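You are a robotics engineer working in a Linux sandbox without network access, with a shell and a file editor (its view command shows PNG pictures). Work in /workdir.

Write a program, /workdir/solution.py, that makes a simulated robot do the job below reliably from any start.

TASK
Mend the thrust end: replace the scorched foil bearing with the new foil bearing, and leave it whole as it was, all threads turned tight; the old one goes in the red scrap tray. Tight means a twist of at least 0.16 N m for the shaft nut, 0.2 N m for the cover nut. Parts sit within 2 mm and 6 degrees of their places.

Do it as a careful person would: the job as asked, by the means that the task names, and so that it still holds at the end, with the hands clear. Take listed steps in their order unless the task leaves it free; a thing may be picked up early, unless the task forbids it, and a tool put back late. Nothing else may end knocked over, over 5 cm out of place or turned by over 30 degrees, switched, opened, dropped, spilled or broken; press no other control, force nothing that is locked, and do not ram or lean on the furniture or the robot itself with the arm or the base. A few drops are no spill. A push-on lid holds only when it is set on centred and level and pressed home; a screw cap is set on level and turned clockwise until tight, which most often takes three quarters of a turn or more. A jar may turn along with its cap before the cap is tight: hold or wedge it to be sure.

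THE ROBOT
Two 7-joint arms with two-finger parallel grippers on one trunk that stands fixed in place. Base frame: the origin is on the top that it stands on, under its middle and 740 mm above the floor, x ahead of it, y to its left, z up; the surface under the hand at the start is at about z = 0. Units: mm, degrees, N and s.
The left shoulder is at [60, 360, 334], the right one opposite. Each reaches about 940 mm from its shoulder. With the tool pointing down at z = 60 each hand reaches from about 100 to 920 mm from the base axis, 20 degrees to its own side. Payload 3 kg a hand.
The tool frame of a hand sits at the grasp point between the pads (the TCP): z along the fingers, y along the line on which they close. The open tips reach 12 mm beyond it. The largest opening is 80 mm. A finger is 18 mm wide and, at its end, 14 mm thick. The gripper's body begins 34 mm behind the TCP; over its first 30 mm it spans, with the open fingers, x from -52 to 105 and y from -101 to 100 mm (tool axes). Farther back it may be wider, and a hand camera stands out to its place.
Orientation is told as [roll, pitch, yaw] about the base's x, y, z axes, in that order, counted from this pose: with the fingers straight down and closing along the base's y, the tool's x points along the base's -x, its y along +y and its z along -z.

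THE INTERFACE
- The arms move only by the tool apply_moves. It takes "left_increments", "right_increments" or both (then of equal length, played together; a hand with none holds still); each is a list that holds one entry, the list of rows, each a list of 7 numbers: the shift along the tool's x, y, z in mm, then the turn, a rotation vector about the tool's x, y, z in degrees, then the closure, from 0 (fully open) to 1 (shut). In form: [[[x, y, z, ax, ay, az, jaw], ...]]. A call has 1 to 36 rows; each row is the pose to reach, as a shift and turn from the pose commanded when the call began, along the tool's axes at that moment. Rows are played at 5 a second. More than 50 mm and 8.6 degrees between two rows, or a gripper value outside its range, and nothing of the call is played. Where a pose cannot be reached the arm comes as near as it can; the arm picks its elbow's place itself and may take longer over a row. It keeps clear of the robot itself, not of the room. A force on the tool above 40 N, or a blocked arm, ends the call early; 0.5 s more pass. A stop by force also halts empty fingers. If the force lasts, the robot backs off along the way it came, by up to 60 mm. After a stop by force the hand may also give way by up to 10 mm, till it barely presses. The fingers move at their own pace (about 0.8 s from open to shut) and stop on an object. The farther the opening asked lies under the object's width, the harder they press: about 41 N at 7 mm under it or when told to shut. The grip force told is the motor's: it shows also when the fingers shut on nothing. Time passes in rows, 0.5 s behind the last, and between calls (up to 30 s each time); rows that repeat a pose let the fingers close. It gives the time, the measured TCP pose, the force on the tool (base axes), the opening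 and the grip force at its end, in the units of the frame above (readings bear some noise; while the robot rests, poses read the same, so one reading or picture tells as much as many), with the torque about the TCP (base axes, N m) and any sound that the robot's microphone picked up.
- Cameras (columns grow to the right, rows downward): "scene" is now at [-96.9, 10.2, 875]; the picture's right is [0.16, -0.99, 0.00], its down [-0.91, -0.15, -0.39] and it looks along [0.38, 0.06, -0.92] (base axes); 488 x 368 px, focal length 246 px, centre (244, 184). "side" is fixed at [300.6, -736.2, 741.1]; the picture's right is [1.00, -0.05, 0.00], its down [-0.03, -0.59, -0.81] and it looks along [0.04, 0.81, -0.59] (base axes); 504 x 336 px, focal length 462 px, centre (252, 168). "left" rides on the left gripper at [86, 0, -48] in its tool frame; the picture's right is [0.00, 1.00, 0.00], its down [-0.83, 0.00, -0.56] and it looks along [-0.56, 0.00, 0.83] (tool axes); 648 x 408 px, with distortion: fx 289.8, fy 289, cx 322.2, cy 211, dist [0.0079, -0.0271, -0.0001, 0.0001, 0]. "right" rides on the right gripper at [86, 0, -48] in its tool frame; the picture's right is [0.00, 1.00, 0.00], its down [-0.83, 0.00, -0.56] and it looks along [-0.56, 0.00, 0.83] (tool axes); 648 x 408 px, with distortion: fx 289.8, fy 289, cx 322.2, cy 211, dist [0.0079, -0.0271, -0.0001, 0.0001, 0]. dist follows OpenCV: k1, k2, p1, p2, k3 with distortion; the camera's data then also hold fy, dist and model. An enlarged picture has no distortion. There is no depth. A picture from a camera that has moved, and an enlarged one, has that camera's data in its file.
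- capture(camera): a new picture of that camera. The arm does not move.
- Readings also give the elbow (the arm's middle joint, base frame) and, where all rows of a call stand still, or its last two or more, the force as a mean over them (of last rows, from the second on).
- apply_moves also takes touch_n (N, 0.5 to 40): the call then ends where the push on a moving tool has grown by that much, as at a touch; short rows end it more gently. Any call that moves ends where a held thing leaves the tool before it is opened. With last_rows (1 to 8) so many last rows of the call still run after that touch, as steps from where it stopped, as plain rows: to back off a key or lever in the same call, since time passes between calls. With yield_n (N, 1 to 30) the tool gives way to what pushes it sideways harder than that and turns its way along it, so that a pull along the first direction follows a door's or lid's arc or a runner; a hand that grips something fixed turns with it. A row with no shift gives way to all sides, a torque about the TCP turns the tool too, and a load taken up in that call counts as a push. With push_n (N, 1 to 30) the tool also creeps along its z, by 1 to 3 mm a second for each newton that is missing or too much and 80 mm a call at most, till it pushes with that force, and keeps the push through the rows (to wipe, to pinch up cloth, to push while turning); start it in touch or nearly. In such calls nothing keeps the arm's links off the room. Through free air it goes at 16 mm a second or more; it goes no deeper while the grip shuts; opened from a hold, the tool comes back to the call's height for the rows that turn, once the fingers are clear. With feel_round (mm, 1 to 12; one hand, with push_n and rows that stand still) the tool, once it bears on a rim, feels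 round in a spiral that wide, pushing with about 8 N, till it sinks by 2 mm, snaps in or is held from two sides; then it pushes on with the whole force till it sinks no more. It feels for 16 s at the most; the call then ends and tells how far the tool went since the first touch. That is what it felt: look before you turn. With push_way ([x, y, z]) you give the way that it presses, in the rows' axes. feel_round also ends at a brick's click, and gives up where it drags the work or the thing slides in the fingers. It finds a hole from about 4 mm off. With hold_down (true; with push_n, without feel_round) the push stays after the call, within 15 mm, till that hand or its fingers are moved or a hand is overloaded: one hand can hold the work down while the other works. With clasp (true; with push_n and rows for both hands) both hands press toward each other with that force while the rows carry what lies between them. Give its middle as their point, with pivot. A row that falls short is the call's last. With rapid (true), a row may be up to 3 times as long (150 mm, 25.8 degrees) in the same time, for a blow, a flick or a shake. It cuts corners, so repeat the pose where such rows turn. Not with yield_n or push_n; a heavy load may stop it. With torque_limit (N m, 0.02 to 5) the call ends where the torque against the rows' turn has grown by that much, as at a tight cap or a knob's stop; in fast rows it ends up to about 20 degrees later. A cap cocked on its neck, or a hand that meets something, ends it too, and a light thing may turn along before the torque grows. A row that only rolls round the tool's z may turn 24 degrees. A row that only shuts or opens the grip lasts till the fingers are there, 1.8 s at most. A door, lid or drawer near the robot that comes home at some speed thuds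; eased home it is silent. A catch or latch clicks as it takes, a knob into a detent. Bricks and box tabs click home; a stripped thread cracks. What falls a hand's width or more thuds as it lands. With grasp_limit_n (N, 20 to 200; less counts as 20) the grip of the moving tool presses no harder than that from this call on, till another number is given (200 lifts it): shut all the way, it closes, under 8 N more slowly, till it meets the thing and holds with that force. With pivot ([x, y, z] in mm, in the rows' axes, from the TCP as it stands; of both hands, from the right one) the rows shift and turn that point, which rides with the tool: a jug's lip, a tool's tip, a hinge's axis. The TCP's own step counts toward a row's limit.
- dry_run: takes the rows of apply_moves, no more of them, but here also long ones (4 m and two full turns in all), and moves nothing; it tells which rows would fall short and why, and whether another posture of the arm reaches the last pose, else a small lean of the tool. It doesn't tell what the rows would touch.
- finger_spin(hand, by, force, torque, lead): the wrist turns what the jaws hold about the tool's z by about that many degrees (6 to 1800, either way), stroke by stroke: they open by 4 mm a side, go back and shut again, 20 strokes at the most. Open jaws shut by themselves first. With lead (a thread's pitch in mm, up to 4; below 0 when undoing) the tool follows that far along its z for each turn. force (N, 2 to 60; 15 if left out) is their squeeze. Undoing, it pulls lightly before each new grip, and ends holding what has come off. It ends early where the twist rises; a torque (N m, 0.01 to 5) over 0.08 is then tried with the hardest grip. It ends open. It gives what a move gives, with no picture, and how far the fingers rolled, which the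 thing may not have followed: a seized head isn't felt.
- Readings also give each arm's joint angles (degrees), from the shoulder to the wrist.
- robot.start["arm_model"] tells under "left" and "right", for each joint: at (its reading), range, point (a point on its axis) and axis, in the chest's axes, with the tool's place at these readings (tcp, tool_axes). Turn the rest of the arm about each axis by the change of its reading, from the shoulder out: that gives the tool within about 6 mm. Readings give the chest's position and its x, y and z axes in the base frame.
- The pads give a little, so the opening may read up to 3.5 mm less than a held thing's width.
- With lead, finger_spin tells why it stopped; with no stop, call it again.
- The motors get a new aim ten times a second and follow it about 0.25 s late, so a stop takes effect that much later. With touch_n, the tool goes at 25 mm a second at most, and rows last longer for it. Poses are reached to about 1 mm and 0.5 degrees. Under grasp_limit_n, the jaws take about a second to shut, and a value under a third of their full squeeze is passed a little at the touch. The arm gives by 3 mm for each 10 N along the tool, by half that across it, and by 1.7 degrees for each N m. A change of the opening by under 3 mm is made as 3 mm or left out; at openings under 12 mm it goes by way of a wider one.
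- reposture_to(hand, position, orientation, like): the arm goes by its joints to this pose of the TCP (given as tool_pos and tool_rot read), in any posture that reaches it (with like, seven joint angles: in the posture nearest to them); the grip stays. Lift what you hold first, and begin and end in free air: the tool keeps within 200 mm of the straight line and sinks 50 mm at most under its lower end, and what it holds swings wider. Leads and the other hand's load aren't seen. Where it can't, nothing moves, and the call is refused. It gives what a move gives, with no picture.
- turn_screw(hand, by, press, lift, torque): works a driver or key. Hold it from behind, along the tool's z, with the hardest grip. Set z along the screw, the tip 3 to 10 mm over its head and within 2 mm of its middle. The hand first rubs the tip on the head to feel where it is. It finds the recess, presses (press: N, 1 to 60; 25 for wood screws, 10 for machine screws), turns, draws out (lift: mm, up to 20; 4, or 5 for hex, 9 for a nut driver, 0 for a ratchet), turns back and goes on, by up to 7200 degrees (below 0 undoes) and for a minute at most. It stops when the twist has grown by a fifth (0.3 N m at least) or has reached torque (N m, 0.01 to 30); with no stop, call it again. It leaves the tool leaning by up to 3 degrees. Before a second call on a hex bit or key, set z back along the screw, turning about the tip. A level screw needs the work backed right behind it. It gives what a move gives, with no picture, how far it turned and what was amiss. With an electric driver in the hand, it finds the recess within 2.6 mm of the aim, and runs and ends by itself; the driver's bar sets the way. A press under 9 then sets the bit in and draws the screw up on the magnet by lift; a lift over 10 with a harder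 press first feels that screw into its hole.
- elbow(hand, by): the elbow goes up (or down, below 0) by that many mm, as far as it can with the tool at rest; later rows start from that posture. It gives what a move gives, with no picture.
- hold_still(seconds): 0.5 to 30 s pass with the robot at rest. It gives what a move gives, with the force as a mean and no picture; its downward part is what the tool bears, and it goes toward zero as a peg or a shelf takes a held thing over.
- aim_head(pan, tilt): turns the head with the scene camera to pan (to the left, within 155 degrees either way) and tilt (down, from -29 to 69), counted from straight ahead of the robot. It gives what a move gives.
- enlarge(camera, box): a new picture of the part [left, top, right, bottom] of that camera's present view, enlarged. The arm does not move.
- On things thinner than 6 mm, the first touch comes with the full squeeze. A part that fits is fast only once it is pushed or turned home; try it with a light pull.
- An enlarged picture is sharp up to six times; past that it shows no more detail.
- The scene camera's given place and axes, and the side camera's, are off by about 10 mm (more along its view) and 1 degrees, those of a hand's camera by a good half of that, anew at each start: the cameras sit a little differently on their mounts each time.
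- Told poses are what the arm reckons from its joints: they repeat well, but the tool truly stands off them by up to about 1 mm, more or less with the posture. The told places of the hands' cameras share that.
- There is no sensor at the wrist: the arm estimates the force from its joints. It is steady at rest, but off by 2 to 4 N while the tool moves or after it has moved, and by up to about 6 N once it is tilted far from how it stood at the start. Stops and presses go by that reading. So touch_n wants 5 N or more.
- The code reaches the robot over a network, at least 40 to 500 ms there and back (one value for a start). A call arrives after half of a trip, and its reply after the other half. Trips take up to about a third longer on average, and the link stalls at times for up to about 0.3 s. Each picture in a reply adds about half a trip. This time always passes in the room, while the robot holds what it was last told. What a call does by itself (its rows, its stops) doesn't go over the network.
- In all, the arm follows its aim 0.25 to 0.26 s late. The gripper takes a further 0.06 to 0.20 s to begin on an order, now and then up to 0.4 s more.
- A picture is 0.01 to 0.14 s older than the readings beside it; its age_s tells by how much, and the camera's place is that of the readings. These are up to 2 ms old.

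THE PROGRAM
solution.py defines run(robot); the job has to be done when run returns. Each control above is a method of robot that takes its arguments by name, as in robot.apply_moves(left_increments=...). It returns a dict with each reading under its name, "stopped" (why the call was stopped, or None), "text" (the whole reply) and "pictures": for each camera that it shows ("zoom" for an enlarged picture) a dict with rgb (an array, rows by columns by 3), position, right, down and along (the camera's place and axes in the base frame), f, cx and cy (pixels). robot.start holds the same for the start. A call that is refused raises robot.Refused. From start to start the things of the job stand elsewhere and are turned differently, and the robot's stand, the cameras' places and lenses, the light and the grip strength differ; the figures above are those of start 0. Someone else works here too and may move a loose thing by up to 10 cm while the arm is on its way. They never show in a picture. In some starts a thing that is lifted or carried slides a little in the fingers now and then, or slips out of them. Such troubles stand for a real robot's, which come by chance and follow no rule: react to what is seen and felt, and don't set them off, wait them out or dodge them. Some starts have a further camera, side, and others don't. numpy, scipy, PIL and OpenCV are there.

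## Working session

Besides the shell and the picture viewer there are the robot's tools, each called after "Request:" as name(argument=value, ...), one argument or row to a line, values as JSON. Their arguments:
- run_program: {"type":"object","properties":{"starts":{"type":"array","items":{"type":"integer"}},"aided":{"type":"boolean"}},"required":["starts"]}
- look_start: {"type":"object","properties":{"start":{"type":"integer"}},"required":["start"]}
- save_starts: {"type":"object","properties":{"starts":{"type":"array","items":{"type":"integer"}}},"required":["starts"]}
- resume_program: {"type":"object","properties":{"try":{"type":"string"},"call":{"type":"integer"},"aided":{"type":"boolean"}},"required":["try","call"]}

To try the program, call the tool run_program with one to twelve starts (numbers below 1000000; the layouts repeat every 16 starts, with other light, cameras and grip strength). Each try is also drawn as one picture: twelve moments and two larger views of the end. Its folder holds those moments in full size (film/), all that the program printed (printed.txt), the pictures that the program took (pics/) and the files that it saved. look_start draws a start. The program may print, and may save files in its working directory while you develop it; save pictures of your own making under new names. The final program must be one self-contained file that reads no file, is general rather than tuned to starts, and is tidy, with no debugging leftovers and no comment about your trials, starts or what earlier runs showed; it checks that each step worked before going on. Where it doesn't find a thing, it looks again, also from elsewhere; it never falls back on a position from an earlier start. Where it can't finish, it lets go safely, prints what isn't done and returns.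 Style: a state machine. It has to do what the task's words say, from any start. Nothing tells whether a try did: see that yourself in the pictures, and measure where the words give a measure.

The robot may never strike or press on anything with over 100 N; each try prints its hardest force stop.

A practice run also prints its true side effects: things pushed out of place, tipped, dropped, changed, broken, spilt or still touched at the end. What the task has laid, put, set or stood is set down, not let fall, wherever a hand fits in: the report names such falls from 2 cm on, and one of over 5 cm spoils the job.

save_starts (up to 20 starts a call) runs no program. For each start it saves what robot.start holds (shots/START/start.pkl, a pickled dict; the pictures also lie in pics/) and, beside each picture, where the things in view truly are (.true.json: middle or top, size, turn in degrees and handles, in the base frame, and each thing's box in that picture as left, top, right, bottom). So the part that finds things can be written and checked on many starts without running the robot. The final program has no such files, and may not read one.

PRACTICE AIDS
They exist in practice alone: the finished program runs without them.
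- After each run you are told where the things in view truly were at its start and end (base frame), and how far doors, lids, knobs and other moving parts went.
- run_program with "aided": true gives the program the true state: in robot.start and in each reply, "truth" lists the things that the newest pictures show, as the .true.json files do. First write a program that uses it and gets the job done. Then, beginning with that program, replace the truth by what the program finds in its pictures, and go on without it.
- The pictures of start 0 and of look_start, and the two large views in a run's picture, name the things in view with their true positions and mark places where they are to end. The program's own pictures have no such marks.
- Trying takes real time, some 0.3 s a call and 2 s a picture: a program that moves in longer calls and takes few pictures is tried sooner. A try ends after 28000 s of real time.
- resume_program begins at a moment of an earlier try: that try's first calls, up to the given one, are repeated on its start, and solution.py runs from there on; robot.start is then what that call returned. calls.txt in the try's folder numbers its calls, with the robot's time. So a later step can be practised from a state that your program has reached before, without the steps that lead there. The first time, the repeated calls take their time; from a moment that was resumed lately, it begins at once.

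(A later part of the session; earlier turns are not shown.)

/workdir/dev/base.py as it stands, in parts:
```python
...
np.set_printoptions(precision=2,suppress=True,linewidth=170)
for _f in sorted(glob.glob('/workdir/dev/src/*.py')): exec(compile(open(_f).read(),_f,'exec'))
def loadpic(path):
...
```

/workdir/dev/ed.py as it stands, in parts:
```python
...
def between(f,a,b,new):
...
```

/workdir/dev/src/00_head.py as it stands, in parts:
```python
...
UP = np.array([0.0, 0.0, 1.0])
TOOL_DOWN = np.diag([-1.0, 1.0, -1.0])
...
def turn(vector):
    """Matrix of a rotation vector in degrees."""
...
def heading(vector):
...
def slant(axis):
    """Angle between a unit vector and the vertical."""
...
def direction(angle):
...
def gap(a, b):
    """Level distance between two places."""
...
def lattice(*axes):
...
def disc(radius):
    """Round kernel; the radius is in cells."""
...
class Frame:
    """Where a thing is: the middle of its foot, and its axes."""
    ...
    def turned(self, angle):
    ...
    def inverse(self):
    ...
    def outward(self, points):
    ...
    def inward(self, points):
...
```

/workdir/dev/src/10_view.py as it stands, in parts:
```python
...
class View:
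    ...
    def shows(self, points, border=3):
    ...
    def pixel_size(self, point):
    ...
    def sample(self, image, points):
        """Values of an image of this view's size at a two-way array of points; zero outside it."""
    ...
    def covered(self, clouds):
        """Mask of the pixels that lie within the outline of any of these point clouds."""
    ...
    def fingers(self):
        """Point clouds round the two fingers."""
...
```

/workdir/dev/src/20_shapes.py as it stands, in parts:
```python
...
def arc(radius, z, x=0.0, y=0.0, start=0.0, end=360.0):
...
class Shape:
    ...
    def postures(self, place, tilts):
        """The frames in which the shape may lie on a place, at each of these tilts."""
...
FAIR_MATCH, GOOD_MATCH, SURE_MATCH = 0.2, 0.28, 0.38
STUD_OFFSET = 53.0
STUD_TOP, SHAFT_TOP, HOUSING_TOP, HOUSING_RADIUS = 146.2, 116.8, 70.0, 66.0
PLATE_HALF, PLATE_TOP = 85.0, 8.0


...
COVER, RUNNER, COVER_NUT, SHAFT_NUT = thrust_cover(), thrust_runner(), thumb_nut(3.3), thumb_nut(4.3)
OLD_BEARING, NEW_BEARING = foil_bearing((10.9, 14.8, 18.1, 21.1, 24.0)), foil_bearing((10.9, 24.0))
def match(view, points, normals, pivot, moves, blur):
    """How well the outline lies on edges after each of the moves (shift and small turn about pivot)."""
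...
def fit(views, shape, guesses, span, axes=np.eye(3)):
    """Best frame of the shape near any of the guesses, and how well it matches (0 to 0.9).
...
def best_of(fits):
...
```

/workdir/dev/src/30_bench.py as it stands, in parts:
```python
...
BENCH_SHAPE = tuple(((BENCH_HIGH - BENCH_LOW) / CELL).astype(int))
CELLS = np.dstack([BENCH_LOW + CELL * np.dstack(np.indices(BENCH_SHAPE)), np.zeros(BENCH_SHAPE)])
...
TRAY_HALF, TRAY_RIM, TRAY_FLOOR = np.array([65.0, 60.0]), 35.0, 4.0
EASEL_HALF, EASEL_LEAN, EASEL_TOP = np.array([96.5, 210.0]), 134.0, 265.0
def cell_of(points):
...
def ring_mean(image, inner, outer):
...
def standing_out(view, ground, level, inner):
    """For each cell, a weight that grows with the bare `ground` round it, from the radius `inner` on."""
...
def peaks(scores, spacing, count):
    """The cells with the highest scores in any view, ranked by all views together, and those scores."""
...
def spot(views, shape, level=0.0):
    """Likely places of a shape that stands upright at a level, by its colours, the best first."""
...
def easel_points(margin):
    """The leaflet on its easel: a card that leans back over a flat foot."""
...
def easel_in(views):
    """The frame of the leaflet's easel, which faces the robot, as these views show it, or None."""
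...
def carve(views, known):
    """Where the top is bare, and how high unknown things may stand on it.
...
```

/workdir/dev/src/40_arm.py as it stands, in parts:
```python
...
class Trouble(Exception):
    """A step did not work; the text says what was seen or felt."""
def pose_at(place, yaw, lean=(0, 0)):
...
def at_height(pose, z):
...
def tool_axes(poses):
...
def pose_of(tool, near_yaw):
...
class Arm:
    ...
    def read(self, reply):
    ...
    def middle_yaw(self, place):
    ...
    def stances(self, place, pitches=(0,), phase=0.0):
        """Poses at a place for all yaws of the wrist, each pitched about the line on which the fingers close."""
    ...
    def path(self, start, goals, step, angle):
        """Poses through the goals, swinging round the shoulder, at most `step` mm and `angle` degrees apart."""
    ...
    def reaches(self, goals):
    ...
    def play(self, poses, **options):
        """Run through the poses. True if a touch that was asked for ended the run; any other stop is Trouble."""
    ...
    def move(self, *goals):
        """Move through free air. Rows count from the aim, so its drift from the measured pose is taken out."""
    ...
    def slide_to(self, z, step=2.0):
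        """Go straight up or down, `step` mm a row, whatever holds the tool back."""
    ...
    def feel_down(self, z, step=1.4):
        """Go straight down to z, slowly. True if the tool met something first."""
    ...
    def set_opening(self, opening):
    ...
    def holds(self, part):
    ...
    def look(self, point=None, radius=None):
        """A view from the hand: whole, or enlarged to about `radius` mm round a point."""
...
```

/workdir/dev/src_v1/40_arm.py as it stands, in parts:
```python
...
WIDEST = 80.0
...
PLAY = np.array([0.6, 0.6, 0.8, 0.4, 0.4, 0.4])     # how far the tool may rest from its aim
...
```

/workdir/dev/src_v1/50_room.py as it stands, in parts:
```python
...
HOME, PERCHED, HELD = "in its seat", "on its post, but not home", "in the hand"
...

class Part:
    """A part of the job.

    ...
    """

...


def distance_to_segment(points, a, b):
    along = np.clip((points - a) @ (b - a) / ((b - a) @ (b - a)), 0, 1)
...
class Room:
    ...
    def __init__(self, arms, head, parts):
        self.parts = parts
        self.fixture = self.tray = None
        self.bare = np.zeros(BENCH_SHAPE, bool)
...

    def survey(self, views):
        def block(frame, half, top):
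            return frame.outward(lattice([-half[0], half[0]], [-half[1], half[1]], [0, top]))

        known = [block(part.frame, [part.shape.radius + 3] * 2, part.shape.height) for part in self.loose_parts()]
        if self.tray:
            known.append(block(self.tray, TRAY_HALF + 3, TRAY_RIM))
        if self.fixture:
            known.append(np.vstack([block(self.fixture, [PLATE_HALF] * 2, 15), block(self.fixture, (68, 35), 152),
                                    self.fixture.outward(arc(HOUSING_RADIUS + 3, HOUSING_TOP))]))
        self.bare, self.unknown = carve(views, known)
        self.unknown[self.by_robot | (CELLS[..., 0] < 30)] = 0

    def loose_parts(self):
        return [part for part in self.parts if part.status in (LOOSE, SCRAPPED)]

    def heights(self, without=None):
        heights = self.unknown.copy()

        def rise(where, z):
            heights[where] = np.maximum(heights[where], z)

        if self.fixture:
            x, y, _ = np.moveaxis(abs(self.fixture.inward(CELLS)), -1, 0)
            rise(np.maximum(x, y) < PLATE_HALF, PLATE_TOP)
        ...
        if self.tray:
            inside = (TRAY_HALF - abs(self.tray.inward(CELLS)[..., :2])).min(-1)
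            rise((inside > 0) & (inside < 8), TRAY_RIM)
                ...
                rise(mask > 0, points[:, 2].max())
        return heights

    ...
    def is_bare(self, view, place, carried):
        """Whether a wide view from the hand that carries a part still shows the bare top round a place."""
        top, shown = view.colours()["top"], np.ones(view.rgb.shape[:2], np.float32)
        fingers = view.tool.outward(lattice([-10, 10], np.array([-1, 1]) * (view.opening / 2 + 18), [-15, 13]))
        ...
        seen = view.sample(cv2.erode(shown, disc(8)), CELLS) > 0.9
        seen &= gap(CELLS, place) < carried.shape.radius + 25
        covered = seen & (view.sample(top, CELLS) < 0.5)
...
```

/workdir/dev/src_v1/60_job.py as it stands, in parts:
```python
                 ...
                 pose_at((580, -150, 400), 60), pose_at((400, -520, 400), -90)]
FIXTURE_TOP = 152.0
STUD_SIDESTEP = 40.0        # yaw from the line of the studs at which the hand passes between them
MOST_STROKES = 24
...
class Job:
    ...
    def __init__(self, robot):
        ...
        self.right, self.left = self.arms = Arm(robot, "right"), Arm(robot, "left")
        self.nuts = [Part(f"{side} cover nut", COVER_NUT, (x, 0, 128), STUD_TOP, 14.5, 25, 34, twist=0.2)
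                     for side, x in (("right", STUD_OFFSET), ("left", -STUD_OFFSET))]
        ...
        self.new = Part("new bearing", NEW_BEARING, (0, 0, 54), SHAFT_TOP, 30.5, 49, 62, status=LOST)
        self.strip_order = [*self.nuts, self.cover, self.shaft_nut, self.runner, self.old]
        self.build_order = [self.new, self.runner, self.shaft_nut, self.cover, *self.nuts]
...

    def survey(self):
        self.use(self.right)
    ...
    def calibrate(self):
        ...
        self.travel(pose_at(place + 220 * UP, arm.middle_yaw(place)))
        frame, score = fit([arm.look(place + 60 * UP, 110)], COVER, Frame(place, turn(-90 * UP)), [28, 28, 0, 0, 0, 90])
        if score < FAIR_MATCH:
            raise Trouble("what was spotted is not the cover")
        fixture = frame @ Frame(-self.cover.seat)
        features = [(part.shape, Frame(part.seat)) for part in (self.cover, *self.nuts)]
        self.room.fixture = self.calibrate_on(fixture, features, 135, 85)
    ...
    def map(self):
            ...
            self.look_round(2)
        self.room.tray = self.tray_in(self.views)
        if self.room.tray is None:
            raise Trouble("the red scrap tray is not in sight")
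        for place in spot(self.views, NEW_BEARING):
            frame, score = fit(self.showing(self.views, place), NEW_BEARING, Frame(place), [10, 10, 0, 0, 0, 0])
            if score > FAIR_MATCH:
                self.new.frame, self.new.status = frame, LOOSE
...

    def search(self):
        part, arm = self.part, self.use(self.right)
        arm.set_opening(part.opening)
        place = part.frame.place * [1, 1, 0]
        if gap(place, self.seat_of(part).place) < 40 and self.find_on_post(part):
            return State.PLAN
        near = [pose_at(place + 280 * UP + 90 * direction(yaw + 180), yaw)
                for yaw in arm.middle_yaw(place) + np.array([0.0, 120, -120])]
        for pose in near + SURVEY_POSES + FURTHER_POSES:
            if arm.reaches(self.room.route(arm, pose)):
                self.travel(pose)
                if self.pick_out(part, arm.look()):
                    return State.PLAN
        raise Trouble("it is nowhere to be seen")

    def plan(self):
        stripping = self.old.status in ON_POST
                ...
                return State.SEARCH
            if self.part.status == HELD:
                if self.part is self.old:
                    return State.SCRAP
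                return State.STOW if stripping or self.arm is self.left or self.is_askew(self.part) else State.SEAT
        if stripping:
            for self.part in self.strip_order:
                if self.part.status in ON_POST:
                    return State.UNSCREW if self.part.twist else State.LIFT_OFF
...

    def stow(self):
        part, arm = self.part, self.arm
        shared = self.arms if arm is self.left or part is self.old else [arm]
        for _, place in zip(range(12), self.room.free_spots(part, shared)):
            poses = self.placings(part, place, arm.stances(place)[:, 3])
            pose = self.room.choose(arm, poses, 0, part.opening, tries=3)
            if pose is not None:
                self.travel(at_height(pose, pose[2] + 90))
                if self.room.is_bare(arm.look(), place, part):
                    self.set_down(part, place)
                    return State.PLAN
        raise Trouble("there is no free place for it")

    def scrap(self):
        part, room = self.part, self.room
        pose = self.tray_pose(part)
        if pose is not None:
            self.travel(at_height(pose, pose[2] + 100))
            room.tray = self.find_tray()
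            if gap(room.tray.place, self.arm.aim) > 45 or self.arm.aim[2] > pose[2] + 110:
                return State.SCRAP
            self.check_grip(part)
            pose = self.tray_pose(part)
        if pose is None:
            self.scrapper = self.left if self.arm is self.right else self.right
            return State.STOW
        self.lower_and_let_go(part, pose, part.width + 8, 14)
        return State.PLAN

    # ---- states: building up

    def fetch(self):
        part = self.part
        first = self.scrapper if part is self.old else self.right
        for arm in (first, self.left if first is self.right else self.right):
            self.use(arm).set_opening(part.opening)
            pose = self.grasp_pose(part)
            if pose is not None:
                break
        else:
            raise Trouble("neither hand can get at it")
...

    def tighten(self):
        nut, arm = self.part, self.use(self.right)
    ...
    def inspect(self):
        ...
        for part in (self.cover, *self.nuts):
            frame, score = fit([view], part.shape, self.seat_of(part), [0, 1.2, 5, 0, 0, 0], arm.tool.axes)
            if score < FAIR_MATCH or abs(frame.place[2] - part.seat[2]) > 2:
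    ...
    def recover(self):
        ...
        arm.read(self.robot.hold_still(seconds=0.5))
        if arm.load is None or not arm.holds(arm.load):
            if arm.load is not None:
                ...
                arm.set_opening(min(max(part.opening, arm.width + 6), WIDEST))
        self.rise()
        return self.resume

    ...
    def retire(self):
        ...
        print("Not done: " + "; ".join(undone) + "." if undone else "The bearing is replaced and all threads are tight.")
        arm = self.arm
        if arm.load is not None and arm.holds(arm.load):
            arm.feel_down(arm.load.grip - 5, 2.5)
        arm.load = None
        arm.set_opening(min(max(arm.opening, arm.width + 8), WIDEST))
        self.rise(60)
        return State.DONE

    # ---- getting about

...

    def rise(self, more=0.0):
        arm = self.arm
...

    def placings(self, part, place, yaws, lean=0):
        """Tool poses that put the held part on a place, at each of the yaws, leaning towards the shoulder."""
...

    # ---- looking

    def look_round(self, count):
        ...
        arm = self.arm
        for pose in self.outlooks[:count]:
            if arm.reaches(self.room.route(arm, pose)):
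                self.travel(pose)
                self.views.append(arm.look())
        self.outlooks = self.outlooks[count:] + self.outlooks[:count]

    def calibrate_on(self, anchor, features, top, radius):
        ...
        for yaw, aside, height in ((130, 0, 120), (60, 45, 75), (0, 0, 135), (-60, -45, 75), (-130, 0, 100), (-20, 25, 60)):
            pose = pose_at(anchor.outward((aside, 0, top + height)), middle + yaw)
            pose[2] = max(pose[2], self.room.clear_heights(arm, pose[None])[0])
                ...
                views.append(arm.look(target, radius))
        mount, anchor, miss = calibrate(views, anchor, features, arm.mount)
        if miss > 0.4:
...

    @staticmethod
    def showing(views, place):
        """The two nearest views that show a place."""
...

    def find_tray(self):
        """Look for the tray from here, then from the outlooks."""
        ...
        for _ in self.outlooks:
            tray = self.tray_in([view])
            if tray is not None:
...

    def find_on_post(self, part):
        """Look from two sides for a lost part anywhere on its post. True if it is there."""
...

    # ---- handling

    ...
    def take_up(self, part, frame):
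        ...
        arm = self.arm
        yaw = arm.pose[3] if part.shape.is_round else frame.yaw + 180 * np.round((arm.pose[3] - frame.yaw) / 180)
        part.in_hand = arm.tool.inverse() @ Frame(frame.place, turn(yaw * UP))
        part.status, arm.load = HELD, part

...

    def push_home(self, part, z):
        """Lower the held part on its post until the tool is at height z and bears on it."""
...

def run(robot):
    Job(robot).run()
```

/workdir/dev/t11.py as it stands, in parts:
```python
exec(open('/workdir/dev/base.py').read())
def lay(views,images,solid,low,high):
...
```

```bash
cd /workdir; cat > /tmp/e.py <<'E'
import sys; sys.path.insert(0,'/workdir/dev'); from ed import *
between(R,"class Part:","def distance_to_segment",'''class Grip(NamedTuple):
    height: float       # of the grasp point over the part's foot
    width: float        # of the fingers on the part
    opening: float      # of the fingers clear of it


class Part:
    """A part of the job.

    seat: its foot in the fixture's frame; entry: the foot's height where it first meets its post;
    grips: how to take it upright and, where that differs, when it has tumbled; twist: how tight a nut has to be.
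    A held part is `askew` if it may not sit straight in the fingers.
    """

    def __init__(self, name, shape, seat, entry, grips, twist=None, status=HOME):
        self.name, self.shape, self.seat, self.entry = name, shape, np.array(seat, float), entry
        self.grips, self.twist, self.status = grips, twist, status
        self.frame, self.in_hand, self.askew = None, None, False
        self.rest = self.seat[2] + (THREAD_LENGTH if twist else 0)

    @property
    def grip(self):
        return self.grips[-1 if self.frame.tilt > 40 else 0]

    @property
    def cloud(self):
        return self.frame.outward(self.shape.points)


def block(frame, half, top):
    return frame.outward(lattice([-half[0], half[0]], [-half[1], half[1]], [0, top]))


''')
sub(R,"self.fixture = self.tray = None","self.fixture = self.tray = self.easel = None")
between(R,"    def survey(","    def loose_parts(",'''    def survey(self, views):
        """Map the bare top and all that stands on it beside the things of the job."""
        known = [block(part.frame, [part.shape.radius + 3] * 2, part.shape.height) for part in self.loose_parts()]
        if self.tray:
            known.append(block(self.tray, TRAY_HALF + 4, TRAY_RIM))
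        if self.fixture:
            known.append(np.vstack([*self.fixture_clouds(), block(self.fixture, (68, 35), FIXTURE_TOP)]))
        self.bare, self.unknown = carve(views, known)
        self.unknown[self.by_robot | (CELLS[..., 0] < 30)] = 0
        self.easel = easel_in(views)
        if self.easel:
            slack, local = 5 if self.fixture else 25, self.easel.inward(CELLS)[..., :2]
            card = np.minimum((local[..., 0] + EASEL_HALF[0] + slack) / EASEL_LEAN, 1) * (EASEL_TOP + 5)
            self.unknown = np.maximum(self.unknown, card * (abs(local) < EASEL_HALF + slack).all(-1), dtype=np.float32)

    def fixture_clouds(self):
        """Point clouds round the housing and round its plate."""
        housing = np.vstack([arc(HOUSING_RADIUS + 3, z) for z in (PLATE_TOP, HOUSING_TOP)])
        return [self.fixture.outward(housing), block(self.fixture, [PLATE_HALF + 2] * 2, PLATE_TOP + 5)]

    def in_tray(self, points, border=0):
        return (abs(self.tray.inward(points)[..., :2]) < TRAY_HALF - border).all(-1)

''')
between(R,"            inside = (TRAY_HALF - abs(","        return heights",'''            rise(self.in_tray(CELLS, -2) & ~self.in_tray(CELLS, 7), TRAY_RIM)
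        for part in self.parts:
            if part is not without and part.frame and part.status not in (HELD, LOST):
                cells, levels = np.column_stack(cell_of(part.cloud)[::-1]).astype(np.int32), np.round(part.cloud[:, 2])
                for z in np.unique(levels):
                    rise(cv2.fillConvexPoly(np.zeros(BENCH_SHAPE, np.uint8), cv2.convexHull(cells[levels >= z]), 1) > 0, z)
''')
between(R,"        top, shown = view.colours()","        seen &= gap(CELLS, place)",'''        top = view.colours()["top"]
        shown = 1 - view.covered([*view.fingers(), (view.tool @ carried.in_hand).outward(carried.shape.points)])
        seen = view.sample(cv2.erode(shown, disc(8)), CELLS) > 0.9
''')
s=open('/workdir/dev/src/'+R).read().rstrip('\n')+'''

    def hints(self, view, part):
        """Places where a wide view shows something that may be the lost part, the likeliest first."""
        colours, fixture, shape = view.colours(), self.fixture, part.shape
        on_housing = gap(CELLS, fixture.place) < HOUSING_RADIUS
        on_plate = (abs(fixture.inward(CELLS)[..., :2]) < PLATE_HALF).all(-1)
        on_bench = np.where(self.bare | self.in_tray(CELLS), 1, 0.6) * (~on_plate & (self.unknown < 45))
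        standing = [other for other in self.parts if other.status not in (HELD, LOST)]
        known = view.fingers() + [other.cloud for other in standing]
        easel = [self.easel.outward(easel_points(5))] if self.easel else []
        grounds = [(0, np.maximum(colours["top"], colours["red"]), on_bench, known + self.fixture_clouds() + easel),
                   (PLATE_TOP, colours["metal"] * colours["dark"], on_plate & ~on_housing, known + self.fixture_clouds()[:1]),
                   (HOUSING_TOP, colours["metal"] * colours["pale"], on_housing, known)]
        if any(other.shape is COVER and other.status == HOME for other in standing):
            grounds.append((FLANGE_TOP, colours["blue"], on_housing & (gap(CELLS, fixture.place) > 22), view.fingers()))
        found = []
        for level, ground, where, others in grounds:
            strange = (1 - ground) * (1 - cv2.dilate(view.covered(others), disc(2)))
            score = ring_mean(view.sample(strange, CELLS + level * UP + shape.middle), 0, min(shape.radius, 40))
            score *= standing_out(view, ground, level, shape.radius + 10) * where
            score *= 0.5 + 0.5 * np.exp(-gap(CELLS, part.frame.place) / 200)
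            found += [(place + (level or TRAY_FLOOR * self.in_tray(place, 8)) * UP, value)
                      for place, value in peaks([score], shape.radius + 15, 3)]
        return [place for place, _ in sorted(found, key=lambda hint: -hint[1])[:5]]


'''
open('/workdir/dev/src/'+R,'w').write(s)
sub(S,"PLATE_HALF, PLATE_TOP = 85.0, 8.0\n","PLATE_HALF, PLATE_TOP, FLANGE_TOP, FIXTURE_TOP = 85.0, 8.0, 128.0, 152.0\n")

# ---------------------------------------------------------------- job
sub(J,"FIXTURE_TOP = 152.0\n","WAIST = 5.0                 # how far beyond the grasp point a part's gripped band lies\n")
between(J,"        self.nuts = [Part(","        self.strip_order =",'''        nut_grips, bearing_grips = [Grip(14.5, 25, 34)], [Grip(30.5, 49, 62)]
        self.nuts = [Part(f"{side} cover nut", COVER_NUT, (x, 0, FLANGE_TOP), STUD_TOP, nut_grips, twist=0.2)
                     for side, x in (("right", STUD_OFFSET), ("left", -STUD_OFFSET))]
        self.cover = Part("cover", COVER, (0, 0, HOUSING_TOP), 97, [Grip(73, 25.5, 42), Grip(77, 25.5, 42)])
        self.shaft_nut = Part("shaft nut", SHAFT_NUT, (0, 0, 104), SHAFT_TOP, nut_grips, twist=0.16)
        self.runner = Part("runner", RUNNER, (0, 0, 84), SHAFT_TOP, [Grip(20.5, 23.5, 40), Grip(8, 53, 66)])
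        self.old = Part("scorched bearing", OLD_BEARING, (0, 0, 54), SHAFT_TOP, bearing_grips)
        self.new = Part("new bearing", NEW_BEARING, (0, 0, 54), SHAFT_TOP, bearing_grips, status=LOST)
''')
sub(J,"COVER, Frame(place, turn(-90 * UP)), [28, 28, 0, 0, 0, 90])","COVER, COVER.postures(place, [0]), [28, 28, 0, 0, 0, 10])")
sub(J,"        fixture = frame @ Frame(-self.cover.seat)\n","        fixture = frame.turned(180 * (frame.yaw > 0)) @ Frame(-self.cover.seat)\n")
sub(J,"self.room.tray = self.tray_in(self.views)","self.room.tray = tray_in(self.views)")
sub(J,"fit(self.showing(self.views, place), NEW_BEARING, Frame(place), [10, 10, 0, 0, 0, 0])","fit(nearest, NEW_BEARING, [Frame(place)], [10, 10, 0, 0, 0, 0])")
sub(J,"        for place in spot(self.views, NEW_BEARING):\n","        for place in spot(self.views, NEW_BEARING):\n            nearest = sorted(self.views, key=lambda view: (not view.shows(place, 20), view.pixel_size(place)))[:2]\n")
between(J,"    def search(self):","    def plan(self):",'''    def search(self):
        part, arm = self.part, self.use(self.right)
        arm.set_opening(part.grip.opening)
        place, seat = part.frame.place * [1, 1, 0], self.seat_of(part)
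        frame, score = self.look_at_post(part) if gap(place, seat.place) < 40 else (None, 0)
        near = [pose_at(place + 280 * UP + 60 * direction(yaw + 180), yaw)
                for yaw in arm.middle_yaw(place) + np.array([0.0, 120, -120])]
        for pose in near * (score < SURE_MATCH) + self.outlooks * (score < GOOD_MATCH):
            if self.try_travel(pose) and self.pick_out(part, arm.look()):
                return State.PLAN
        if score < GOOD_MATCH:
            raise Trouble("it is nowhere to be seen")
        self.note_on_post(part, frame.place if gap(frame.place, seat.place) > 2 else seat.place, frame.place[2])
        return State.PLAN

''')
between(J,"            if self.part.status == HELD:","        if stripping:",'''            if self.part.status == HELD:
                if self.part.askew:
                    return State.STOW
                if self.part is self.old:
                    return State.SCRAP
                return State.STOW if stripping or self.arm is self.left else State.SEAT
''')
between(J,"    def stow(self):","    def tighten(self):",'''    def stow(self):
        """Put the held part on a free place, as near to upright as the hand can turn it."""
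        part, arm = self.part, self.arm
        shared = self.arms if arm is self.left or part is self.old else [arm]
        for tries, place in zip(range(16), self.room.free_spots(part, shared)):
            poses, tilts = self.layings(part, place, PITCHES if part.askew else [0])
            costs = np.where(tilts < tilts.min() + 5 + 2 * tries, 3 * tilts, np.inf)
            pose = self.room.choose(arm, poses, costs, part.grip.opening, tries=4)
            if pose is not None:
                self.travel(at_height(pose, pose[2] + 60))
                if self.room.is_bare(arm.look(), place, part):
                    self.lower_and_let_go(part, pose, part.grip.opening)
                    return State.PLAN
        raise Trouble("there is no free place for it")

    def scrap(self):
        part, room = self.part, self.room
        pose = self.tray_pose(part)
        if pose is not None:
            self.travel(at_height(pose, pose[2] + 100))
            room.tray = self.find_tray()
            if gap(room.tray.place, self.arm.aim) > 45 or self.arm.aim[2] > pose[2] + 110:
                return State.SCRAP
            pose = self.tray_pose(part)
        if pose is None:
            self.scrapper = self.left if self.arm is self.right else self.right
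            return State.STOW
        self.lower_and_let_go(part, pose, part.grip.width + 8)
        return State.PLAN

    # ---- states: building up

    def fetch(self):
        part, shape = self.part, self.part.shape
        first = self.scrapper if part is self.old else self.right
        for arm in (first, self.left if first is self.right else self.right):
            self.use(arm).set_opening(part.grip.opening)
            pose = self.grasp_pose(part)
            if pose is not None:
                break
        else:
            raise Trouble("neither hand can get at it")
        if not arm.calibrated:
            part.frame = self.calibrate_on(part.frame, [(shape, Frame((0, 0, 0)))], shape.height, 70)
            return State.FETCH
        planned = part.frame
        for height, span in ((90, 14), (25, 4)):
            self.travel(at_height(pose, pose[2] + height))
            if not self.see_loose(part, span):
                return State.PLAN
            if gap(part.frame.place, planned.place) > 8:
                return State.FETCH
            poses, _ = self.graspings(part, PITCHES)
            pose = poses[abs(poses[:, 3:] - pose[3:]).sum(1).argmin()]
        arm.move(at_height(pose, arm.aim[2]))
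        self.shut_on(part, pose)
        self.take_up(part, part.frame)
        arm.slide_to(arm.aim[2] + 15, 5)
        return State.PLAN

    def seat(self):
        part, arm = self.part, self.arm
        yaws = self.yaws_on_post(part)
        pose = self.room.choose(arm, self.seatings(part, yaws), 0, part.grip.opening, FIXTURE_TOP)
        if pose is None:
            raise Trouble("the hand can't bring it to its post")
        self.travel(at_height(pose, pose[2] + max(part.entry, SHAFT_TOP) - part.rest + 16))
        if not self.check_grip(part) and not self.troubles[State.SEAT, part]:
            raise Trouble("it does not sit straight in the fingers")
        poses = self.seatings(part, yaws)
        pose = poses[abs(poses[:, 3] - arm.aim[3]).argmin()]
        arm.move(at_height(pose, arm.aim[2]), at_height(pose, pose[2] + part.entry - part.rest + 5))
        if (abs(arm.pose - arm.aim) > PLAY).any() or gap(arm.aim, pose) > 0.3:
            arm.move(at_height(pose, arm.aim[2]))
        self.push_home(part)
        arm.load = None
        self.note_on_post(part, self.seat_of(part).place, part.rest)
        arm.set_opening(part.grip.opening)
        if not part.twist:
            arm.slide_to(arm.aim[2] + 25, 8)
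        if self.see_on_post(part, part.rest + 2, 6) > part.rest + 2.5:
            raise Trouble(f"it stands {part.frame.place[2] - part.rest:.1f} mm too high")
        return State.PLAN

''')
sub(J,"fit([view], part.shape, self.seat_of(part), [0, 1.2, 5, 0, 0, 0], arm.tool.axes)","fit([view], part.shape, [self.seat_of(part)], [0, 1.2, 5, 0, 0, 0], arm.tool.axes)")
between(J,"        if arm.load is None or not arm.holds(arm.load):","        self.rise()\n        return self.resume",'''        if arm.load is not None and arm.holds(arm.load):
            arm.load.askew = True
        elif part is not None:
            if arm.load is not None:
                part.frame, arm.load = Frame(arm.tool.place, part.frame.axes), None
            part.status = LOST
            arm.set_opening(min(max(part.grip.opening, arm.width + 6), WIDEST))
''')
sub(J,"arm.feel_down(arm.load.grip - 5, 2.5)","arm.feel_down(arm.load.grip.height - 5, 2.5)")
sub(J,'''    def rise(self, more=0.0):''','''    def try_travel(self, pose):
        """Go to a pose, or higher where it is not clear. False if it is out of reach."""
        pose = at_height(pose, max(pose[2], self.room.clear_heights(self.arm, pose[None])[0]))
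        reached = self.arm.reaches(self.room.route(self.arm, pose))
        if reached:
            self.travel(pose)
        return reached

    def rise(self, more=0.0):''')
between(J,"    def placings(","    # ---- looking",'''    def seatings(self, part, yaws):
        """Tool poses that bring the held part to rest on its post, at each of the yaws."""
        rest = Frame((*self.seat_of(part).place[:2], part.rest))
        return np.array([pose_of(rest.turned(yaw) @ part.in_hand.inverse(), yaw) for yaw in yaws])

    def layings(self, part, place, pitches):
        """Tool poses that lay the held part on a place, and how far from upright it then is."""
        poses = self.arm.stances(place, pitches)
        axes = tool_axes(poses)
        poses[:, :2] -= (axes @ part.in_hand.outward(part.shape.middle))[:, :2]
        poses[:, 2] -= (np.vstack([part.in_hand.outward(part.shape.points), FINGERTIPS]) @ axes[:, 2].T).min(0)
        return poses, slant(axes @ part.in_hand.axes[:, 2])

    def graspings(self, part, pitches):
        """Tool poses at which the fingers close across a loose part, and how far they are from its own stance."""
        axis = part.frame.axes[:, 2]
        poses = self.arm.stances(part.frame.outward((part.grip.height - WAIST) * UP), pitches, heading(axis))
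        axes = tool_axes(poses)
        poses[:, :3] -= WAIST * axes[:, :, 2]
        poses[:, 2] = np.maximum(poses[:, 2], part.cloud[:, 2].min() + 1.2 - (FINGERTIPS @ axes[:, 2].T).min(0))
        along, across = (slant(way * axes[:, :, k] @ part.frame.axes) for k, way in ((2, -1), (1, 1)))
        costs = 2 * along + np.where(abs(across - 90) < 21, 4 * abs(across - 90), np.inf)
        if not part.shape.is_round:
            costs += abs((poses[:, 3] - part.frame.yaw + 90) % 180 - 90) * (part.frame.tilt < 6)
        return poses, costs

    def tray_pose(self, part):
        """The best way to stand the held part in the tray: upright in its middle, else aside or leaning."""
        tray = self.room.tray
        places = tray.outward(lattice([-25, 0, 25], [-22, 0, 22], [TRAY_FLOOR]))
        poses, tilts = map(np.concatenate, zip(*(self.layings(part, place, [-20, -10, 0, 10, 20]) for place in places)))
        return self.room.choose(self.arm, poses, gap(poses, tray.place) + tilts, part.grip.width + 8, tries=80)

    def grasp_pose(self, part):
        """The best way to take a loose part: from straight above if it is upright, else with the hand pitched."""
        for pitches in [[0]] * (part.frame.tilt < 6) + [PITCHES]:
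            poses, costs = self.graspings(part, pitches)
            pose = self.room.choose(self.arm, poses, costs, part.grip.opening, part.cloud[:, 2].min(), part, 40)
            if pose is not None:
                return pose
        return None

''')
between(J,"        arm = self.arm\n        for pose in self.outlooks[:count]:","        self.outlooks = self.outlooks[count:]",'''        for pose in self.outlooks[:count]:
            if self.try_travel(pose):
                self.views.append(self.arm.look())
''')
between(J,"            pose = pose_at(anchor.outward((aside, 0, top + height)), middle + yaw)","        mount, anchor, miss",'''            if self.try_travel(pose_at(target + aside * direction(anchor.yaw) + height * UP, middle + yaw)):
                views.append(arm.look(target, radius))
''')
between(J,"    @staticmethod\n    def showing","    def find_tray(self):","")
sub(J,"tray = self.tray_in([view])","tray = tray_in([view])")
between(J,"    def find_on_post(","    # ---- handling",'''    def look_at_post(self, part):
        """Look from two sides for a lost part anywhere on its post; returns the best frame and its match."""
        arm, seat, views = self.arm, self.seat_of(part), []
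        reach = (part.entry - part.seat[2]) / 2 + 2
        guess = seat @ Frame((reach - 2) * UP)
        for aside in (-70, 70):
            self.travel(pose_at((*seat.place[:2], 205), arm.middle_yaw(seat.place) + aside))
            views.append(arm.look(guess.outward(part.shape.height * UP), part.shape.radius + reach))
        frame, score = fit(views, part.shape, [guess], [8, 8, reach, 0, 0, 0])
        return best_of([(frame, score), fit(views, part.shape, [frame], [4, 4, 4, 10, 10, 0])])

    def see_on_post(self, part, foot, reach):
        """Measure and return the height of a part's foot on its post, which is within `reach` of `foot`."""
        guess = Frame((*part.frame.place[:2], foot), part.frame.axes)
        view = self.arm.look(guess.outward(part.shape.height * UP), part.shape.radius + reach + 4)
        frame, score = fit([view], part.shape, [guess], [0, 1.2, reach, 0, 0, 0], self.arm.tool.axes)
        if score < FAIR_MATCH:
            raise Trouble("it is not seen on its post")
        self.note_on_post(part, guess.place, frame.place[2])
        return frame.place[2]

    def note_on_post(self, part, place, foot):
        part.frame = Frame((*place[:2], foot), self.room.fixture.axes)
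        seated = np.linalg.norm(part.frame.place - self.seat_of(part).place) < 1.7
        part.status = HOME if seated and not part.twist else PERCHED

    def see_loose(self, part, span):
        """Look for a loose part within `span` of its place. True if it is there; else it is lost."""
        shape = part.shape
        view = self.arm.look(part.frame.outward(shape.middle), shape.radius + span + 12)
        spin = 0 if shape.is_round and not 6 < part.frame.tilt < 174 else min(span, 10)
        frame, score = fit([view], shape, [part.frame], [span, span, 0, 0, 0, spin])
        if score < FAIR_MATCH:
            print(f"the {part.name} is not where it was")
            part.status = LOST
        else:
            self.note_loose(part, frame)
        return part.status != LOST

    def note_loose(self, part, frame):
        scrapped = part is self.old and self.room.in_tray(frame.outward(part.shape.middle), 10)
        part.frame, part.status = frame, SCRAPPED if scrapped else LOOSE

    def pick_out(self, part, view):
        """Look closely at what a wide view hints at, in all the ways a lost part may lie. True if it is found."""
        arm, shape, sightings = self.arm, part.shape, []
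        span = max(14, 0.45 * shape.radius)
        for place in self.room.hints(view, part):
            close = arm.look(place + shape.middle, shape.radius + span + 8)
            frame, score = fit([close], shape, shape.postures(place, shape.tilts), [span, span, 0, 0, 0, 10])
            sightings.append(((close, at_height(frame.outward(shape.middle), place[2])), score))
            if score > SURE_MATCH:
                break
        if not sightings or best_of(sightings)[1] < FAIR_MATCH:
            return False
        (close, place), _ = best_of(sightings)
        views, aside = [close], -100 * np.sign(arm.aim[3] - arm.middle_yaw(place) + 0.1)
        if self.try_travel(pose_at(place + (shape.height + 110) * UP, arm.aim[3] + aside)):
            views.append(arm.look(place + shape.middle, shape.radius + span + 8))
        frame, score = fit(views, shape, shape.postures(place, shape.tilts), [8, 8, 0, 0, 0, 10])
        if score < SURE_MATCH and len(views) > 1:
            propped, rival = fit(views, shape, shape.postures(place + 4 * UP, range(10, 180, 20)), [12, 12, 8, 10, 10, 10])
            frame, score = best_of([(frame, score), (propped, rival - 0.04)])
        if score > GOOD_MATCH:
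            self.note_loose(part, frame)
        return score > GOOD_MATCH

    def check_grip(self, part):
        """See how far the held part has slid or turned in the fingers. False if it is not seen straight in them."""
        arm, shape = self.arm, part.shape
        guess = arm.tool @ part.in_hand
        view = arm.look(guess.outward(shape.height * UP), shape.radius + 10)
        yaws, spin = ([0], 0) if shape.is_round else (range(-80, 100, 20), 10)
        frame, score = fit([view], shape, [guess.turned(yaw) for yaw in yaws], [0, 0.5, 9, 0, 0, spin], arm.tool.axes)
        if score > FAIR_MATCH:
            seen = arm.tool.inverse() @ frame
            part.in_hand = Frame(seen.place * UP, seen.axes)
        return score > FAIR_MATCH

''')
between(J,"        yaw = arm.pose[3] if part.shape.is_round else","        part.status, arm.load = HELD, part",'''        part.in_hand, part.askew = arm.tool.inverse() @ frame, max(frame.tilt, np.hypot(*arm.aim[4:])) > 6
        if not part.askew:
            yaw = 0 if part.shape.is_round else (frame.yaw - arm.pose[3] + 90) % 180 - 90
            part.in_hand = Frame(part.in_hand.place * UP, TOOL_DOWN).turned(yaw)
''')
between(J,"    def push_home(","def run(robot):",'''    def push_home(self, part):
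        """Lower the held part on its post until it bears on its seat, easing it on where it catches."""
        arm, near = self.arm, 2.0 if part.twist else 1.2

        def proud():
            return (arm.tool @ part.in_hand).place[2] - part.rest

        for push, may_twist in ((14, True), (12, False), (26, True), (18, False), (0, False)):
            if not arm.feel_down(arm.aim[2] - proud() - 7):
                raise Trouble("it met nothing on its post")
            if proud() > near:
                self.check_grip(part)
            if proud() < near:
                return
            if may_twist and part.shape.is_round and not part.twist:
                arm.play([arm.aim + [0, 0, 0, yaw, 0, 0] for yaw in (8, 0, -8, 0) * 4], push_n=push)
            elif push:
                arm.play([arm.aim] * 2, push_n=min(push, 12) if part.twist else push, feel_round=3)
        raise Trouble(f"it catches {proud():.0f} mm above its seat")

    def lower_and_let_go(self, part, pose, opening):
        """Set the held part down at a pose, feeling for the last of the way, and see where it stays."""
        arm = self.arm
        self.travel(at_height(pose, pose[2] + 14))
        if not arm.feel_down(pose[2] - 12):
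            raise Trouble("it met nothing to stand on")
        frame = arm.tool @ part.in_hand
        place = at_height(frame.place, TRAY_FLOOR * self.room.in_tray(frame.place))
        arm.load, part.status, part.frame = None, LOST, Frame(place).turned(frame.yaw)
        arm.set_opening(opening)
        arm.slide_to(arm.aim[2] + 50, 15)
        if not part.askew:
            self.see_loose(part, 10)


''')
import re
p='/workdir/dev/src/'+J; s=open(p).read()
s=re.sub(r'\b(nut|part)\.opening\b',r'\1.grip.opening',s)
s=re.sub(r'\b(nut|part)\.grip\b(?!\.)',r'\1.grip.height',s)
open(p,'w').write(s)
E
python /tmp/e.py; grep -n "grip\b" dev/src/60_job.py | grep -v "grip\.\(opening\|height\|width\)"; grep -n "grip.height" dev/src/60_job.py; cat dev/build.sh
```

```text
259:        if not self.check_grip(part) and not self.troubles[State.SEAT, part]:
525:    def check_grip(self, part):
540:        """Go down round the part from right above it, and grip it."""
612:                self.check_grip(part)
172:                self.draw_off(nut, Frame((*nut.frame.place[:2], arm.pose[2] - nut.grip.height)))
174:            arm.roll(nut.grip.opening, first, foot + lead + nut.grip.height)
180:        place = part.frame.outward(part.grip.height * UP)
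188:        self.shut_on(part, at_height(pose, part.frame.place[2] + part.grip.height))
287:            arm.roll(nut.grip.opening, first, max(foot - lead, nut.seat[2]) + nut.grip.height)
339:            arm.feel_down(arm.load.grip.height - 5, 2.5)
399:        poses = self.arm.stances(part.frame.outward((part.grip.height - WAIST) * UP), pitches, heading(axis))
570:        arm, place = self.arm, nut.frame.outward(nut.grip.height * UP)
576:            place = nut.frame.outward(nut.grip.height * UP)
#!/bin/bash
cd /workdir
python - "$@" <<'PY'
import glob,sys
s="\n\n\n".join(open(f).read().strip("\n") for f in sorted(glob.glob("dev/src/*.py")))+"\n"
for extra in sys.argv[1:]:
    s+=open("dev/tail.py" if extra=="dev" else extra).read()
open("solution.py","w").write(s); compile(s,"solution.py","exec"); print(len(s.split("\n")),"lines")
PY
```

```bash
cd /workdir; ls; wc -l dev/src/*.py; cat dev/build.sh; cat dev/tail.py
```

```text
dev
pics
runs
shots
solution.py
start0
   82 dev/src/00_head.py
   85 dev/src/10_view.py
  203 dev/src/20_shapes.py
  113 dev/src/30_bench.py
  194 dev/src/40_arm.py
  212 dev/src/50_room.py
  637 dev/src/60_job.py
 1526 total
#!/bin/bash
cd /workdir
python - "$@" <<'PY'
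import glob,sys
s="\n\n\n".join(open(f).read().strip("\n") for f in sorted(glob.glob("dev/src/*.py")))+"\n"
for extra in sys.argv[1:]:
    s+=open("dev/tail.py" if extra=="dev" else extra).read()
open("solution.py","w").write(s); compile(s,"solution.py","exec"); print(len(s.split("\n")),"lines")
PY


# ---- development only: logging
import pickle as _pickle, re as _re, time as _time, traceback as _tb
np.set_printoptions(precision=2, suppress=True, linewidth=200)
_LOG = open("log.txt", "w"); _T = {}
def _log(*a):
    print(*a, file=_LOG, flush=True)
class _Proxy:
    def __init__(s, robot):
        s._r = robot; s.start = robot.start; s.Refused = robot.Refused; s.n = 0; s.t = 0; s.job = None
        for t in robot.start.get("truth", []): _log("T0", t)
    def __getattr__(s, name):
        f = getattr(s._r, name)
        def call(**k):
            s.n += 1
            try: r = f(**k)
            except s.Refused as e:
                _log(s.n, name, "REFUSED", str(e)[:200]); raise
            h = "left" if "left_increments" in k or k.get("camera") == "left" else "right"
            opts = {a: b for a, b in k.items() if "increments" not in a}
            rows = k.get(h + "_increments", [[]])[0]
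            if name == "dry_run":
                _log(s.n, "dry", h[0], len(rows), "ok" if "every row" in r["text"] else r["text"][:200].replace("\n", " "))
            elif h + "_tool_pos" in r and name in ("apply_moves", "hold_still"):
                s.t = r["time_s"]
                ex = [l[:170] for l in r["text"].split("\n") if not _re.match(r"(time_s|left_|right_|chest|head pan|left joints|right joints|stops so far)", l)]
                _log(s.n, f"t={s.t}", h[0], f"n={len(rows)}", opts or "", "p", r[h + "_tool_pos"], r[h + "_tool_rot"], "F", r[h + "_contact_force"], "Tz", r[h + "_ft_torque"][2], "w", r[h + "_gripper_width"], "g", r[h + "_grip_force"], ex or "")
            else:
                _log(s.n, name, opts)
                part = s.job.part
                for t in r.get("truth", []):
                    _T[t["name"]] = t
                    if part and (part.name.split()[-1] in t["name"] and part.name.split()[-2:][0] in t["name"]):
                        _log("      truth", t["name"], t.get("centre"), t.get("foot_top_z"), "yaw", t["yaw"], "tilt", t.get("tilt"))
            return r
        return call
_NAMES = {id(v): k for k, v in list(globals().items()) if isinstance(v, Shape)}
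_fit = fit
def fit(views, shape, frame, span, axes=np.eye(3)):
    f, sc = _fit(views, shape, frame, span, axes)
    _log("      fit", _NAMES[id(shape)], f.place, f"yaw {f.yaw:.1f} tilt {f.tilt:.1f} score {sc:.2f} moved", (f.place - frame.place) @ axes, "span", list(span))
    return f, sc
_calibrate = calibrate
def calibrate(*a):
    m, f, miss = _calibrate(*a); _log("   CAL", m, f.place, f"{f.yaw:.2f} miss {miss:.2f}"); return m, f, miss
_move = Arm.move
def _mv(s, *g):
    _move(s, *g); _log("      err", s.pose - g[-1], "aim", s.aim - g[-1])
Arm.move = _mv
_step = Job.step
def _st(s, state):
    if state is not State.PLAN: _log("==", state.name, s.part.name if s.part else "", "t", s.robot.t, "real", round(_time.time() - s.t0))
    return _step(s, state)
Job.step = _st
_print = print
def print(*a, **k):
    _print(*a, **k)
    if "file" not in k: _log("!!", *a)
def run(robot):
    p = _Proxy(robot); job = p.job = Job(p); job.t0 = _time.time()
    try: job.run()
    except Exception:
        print(_tb.format_exc()[-900:])
    _print("t", p.t, "real", round(_time.time() - job.t0), "calls", p.n)
    _pickle.dump(dict(bare=job.room.bare, unknown=job.room.unknown.astype(np.int16), mount=job.right.mount), open("room.pkl", "wb"))
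```

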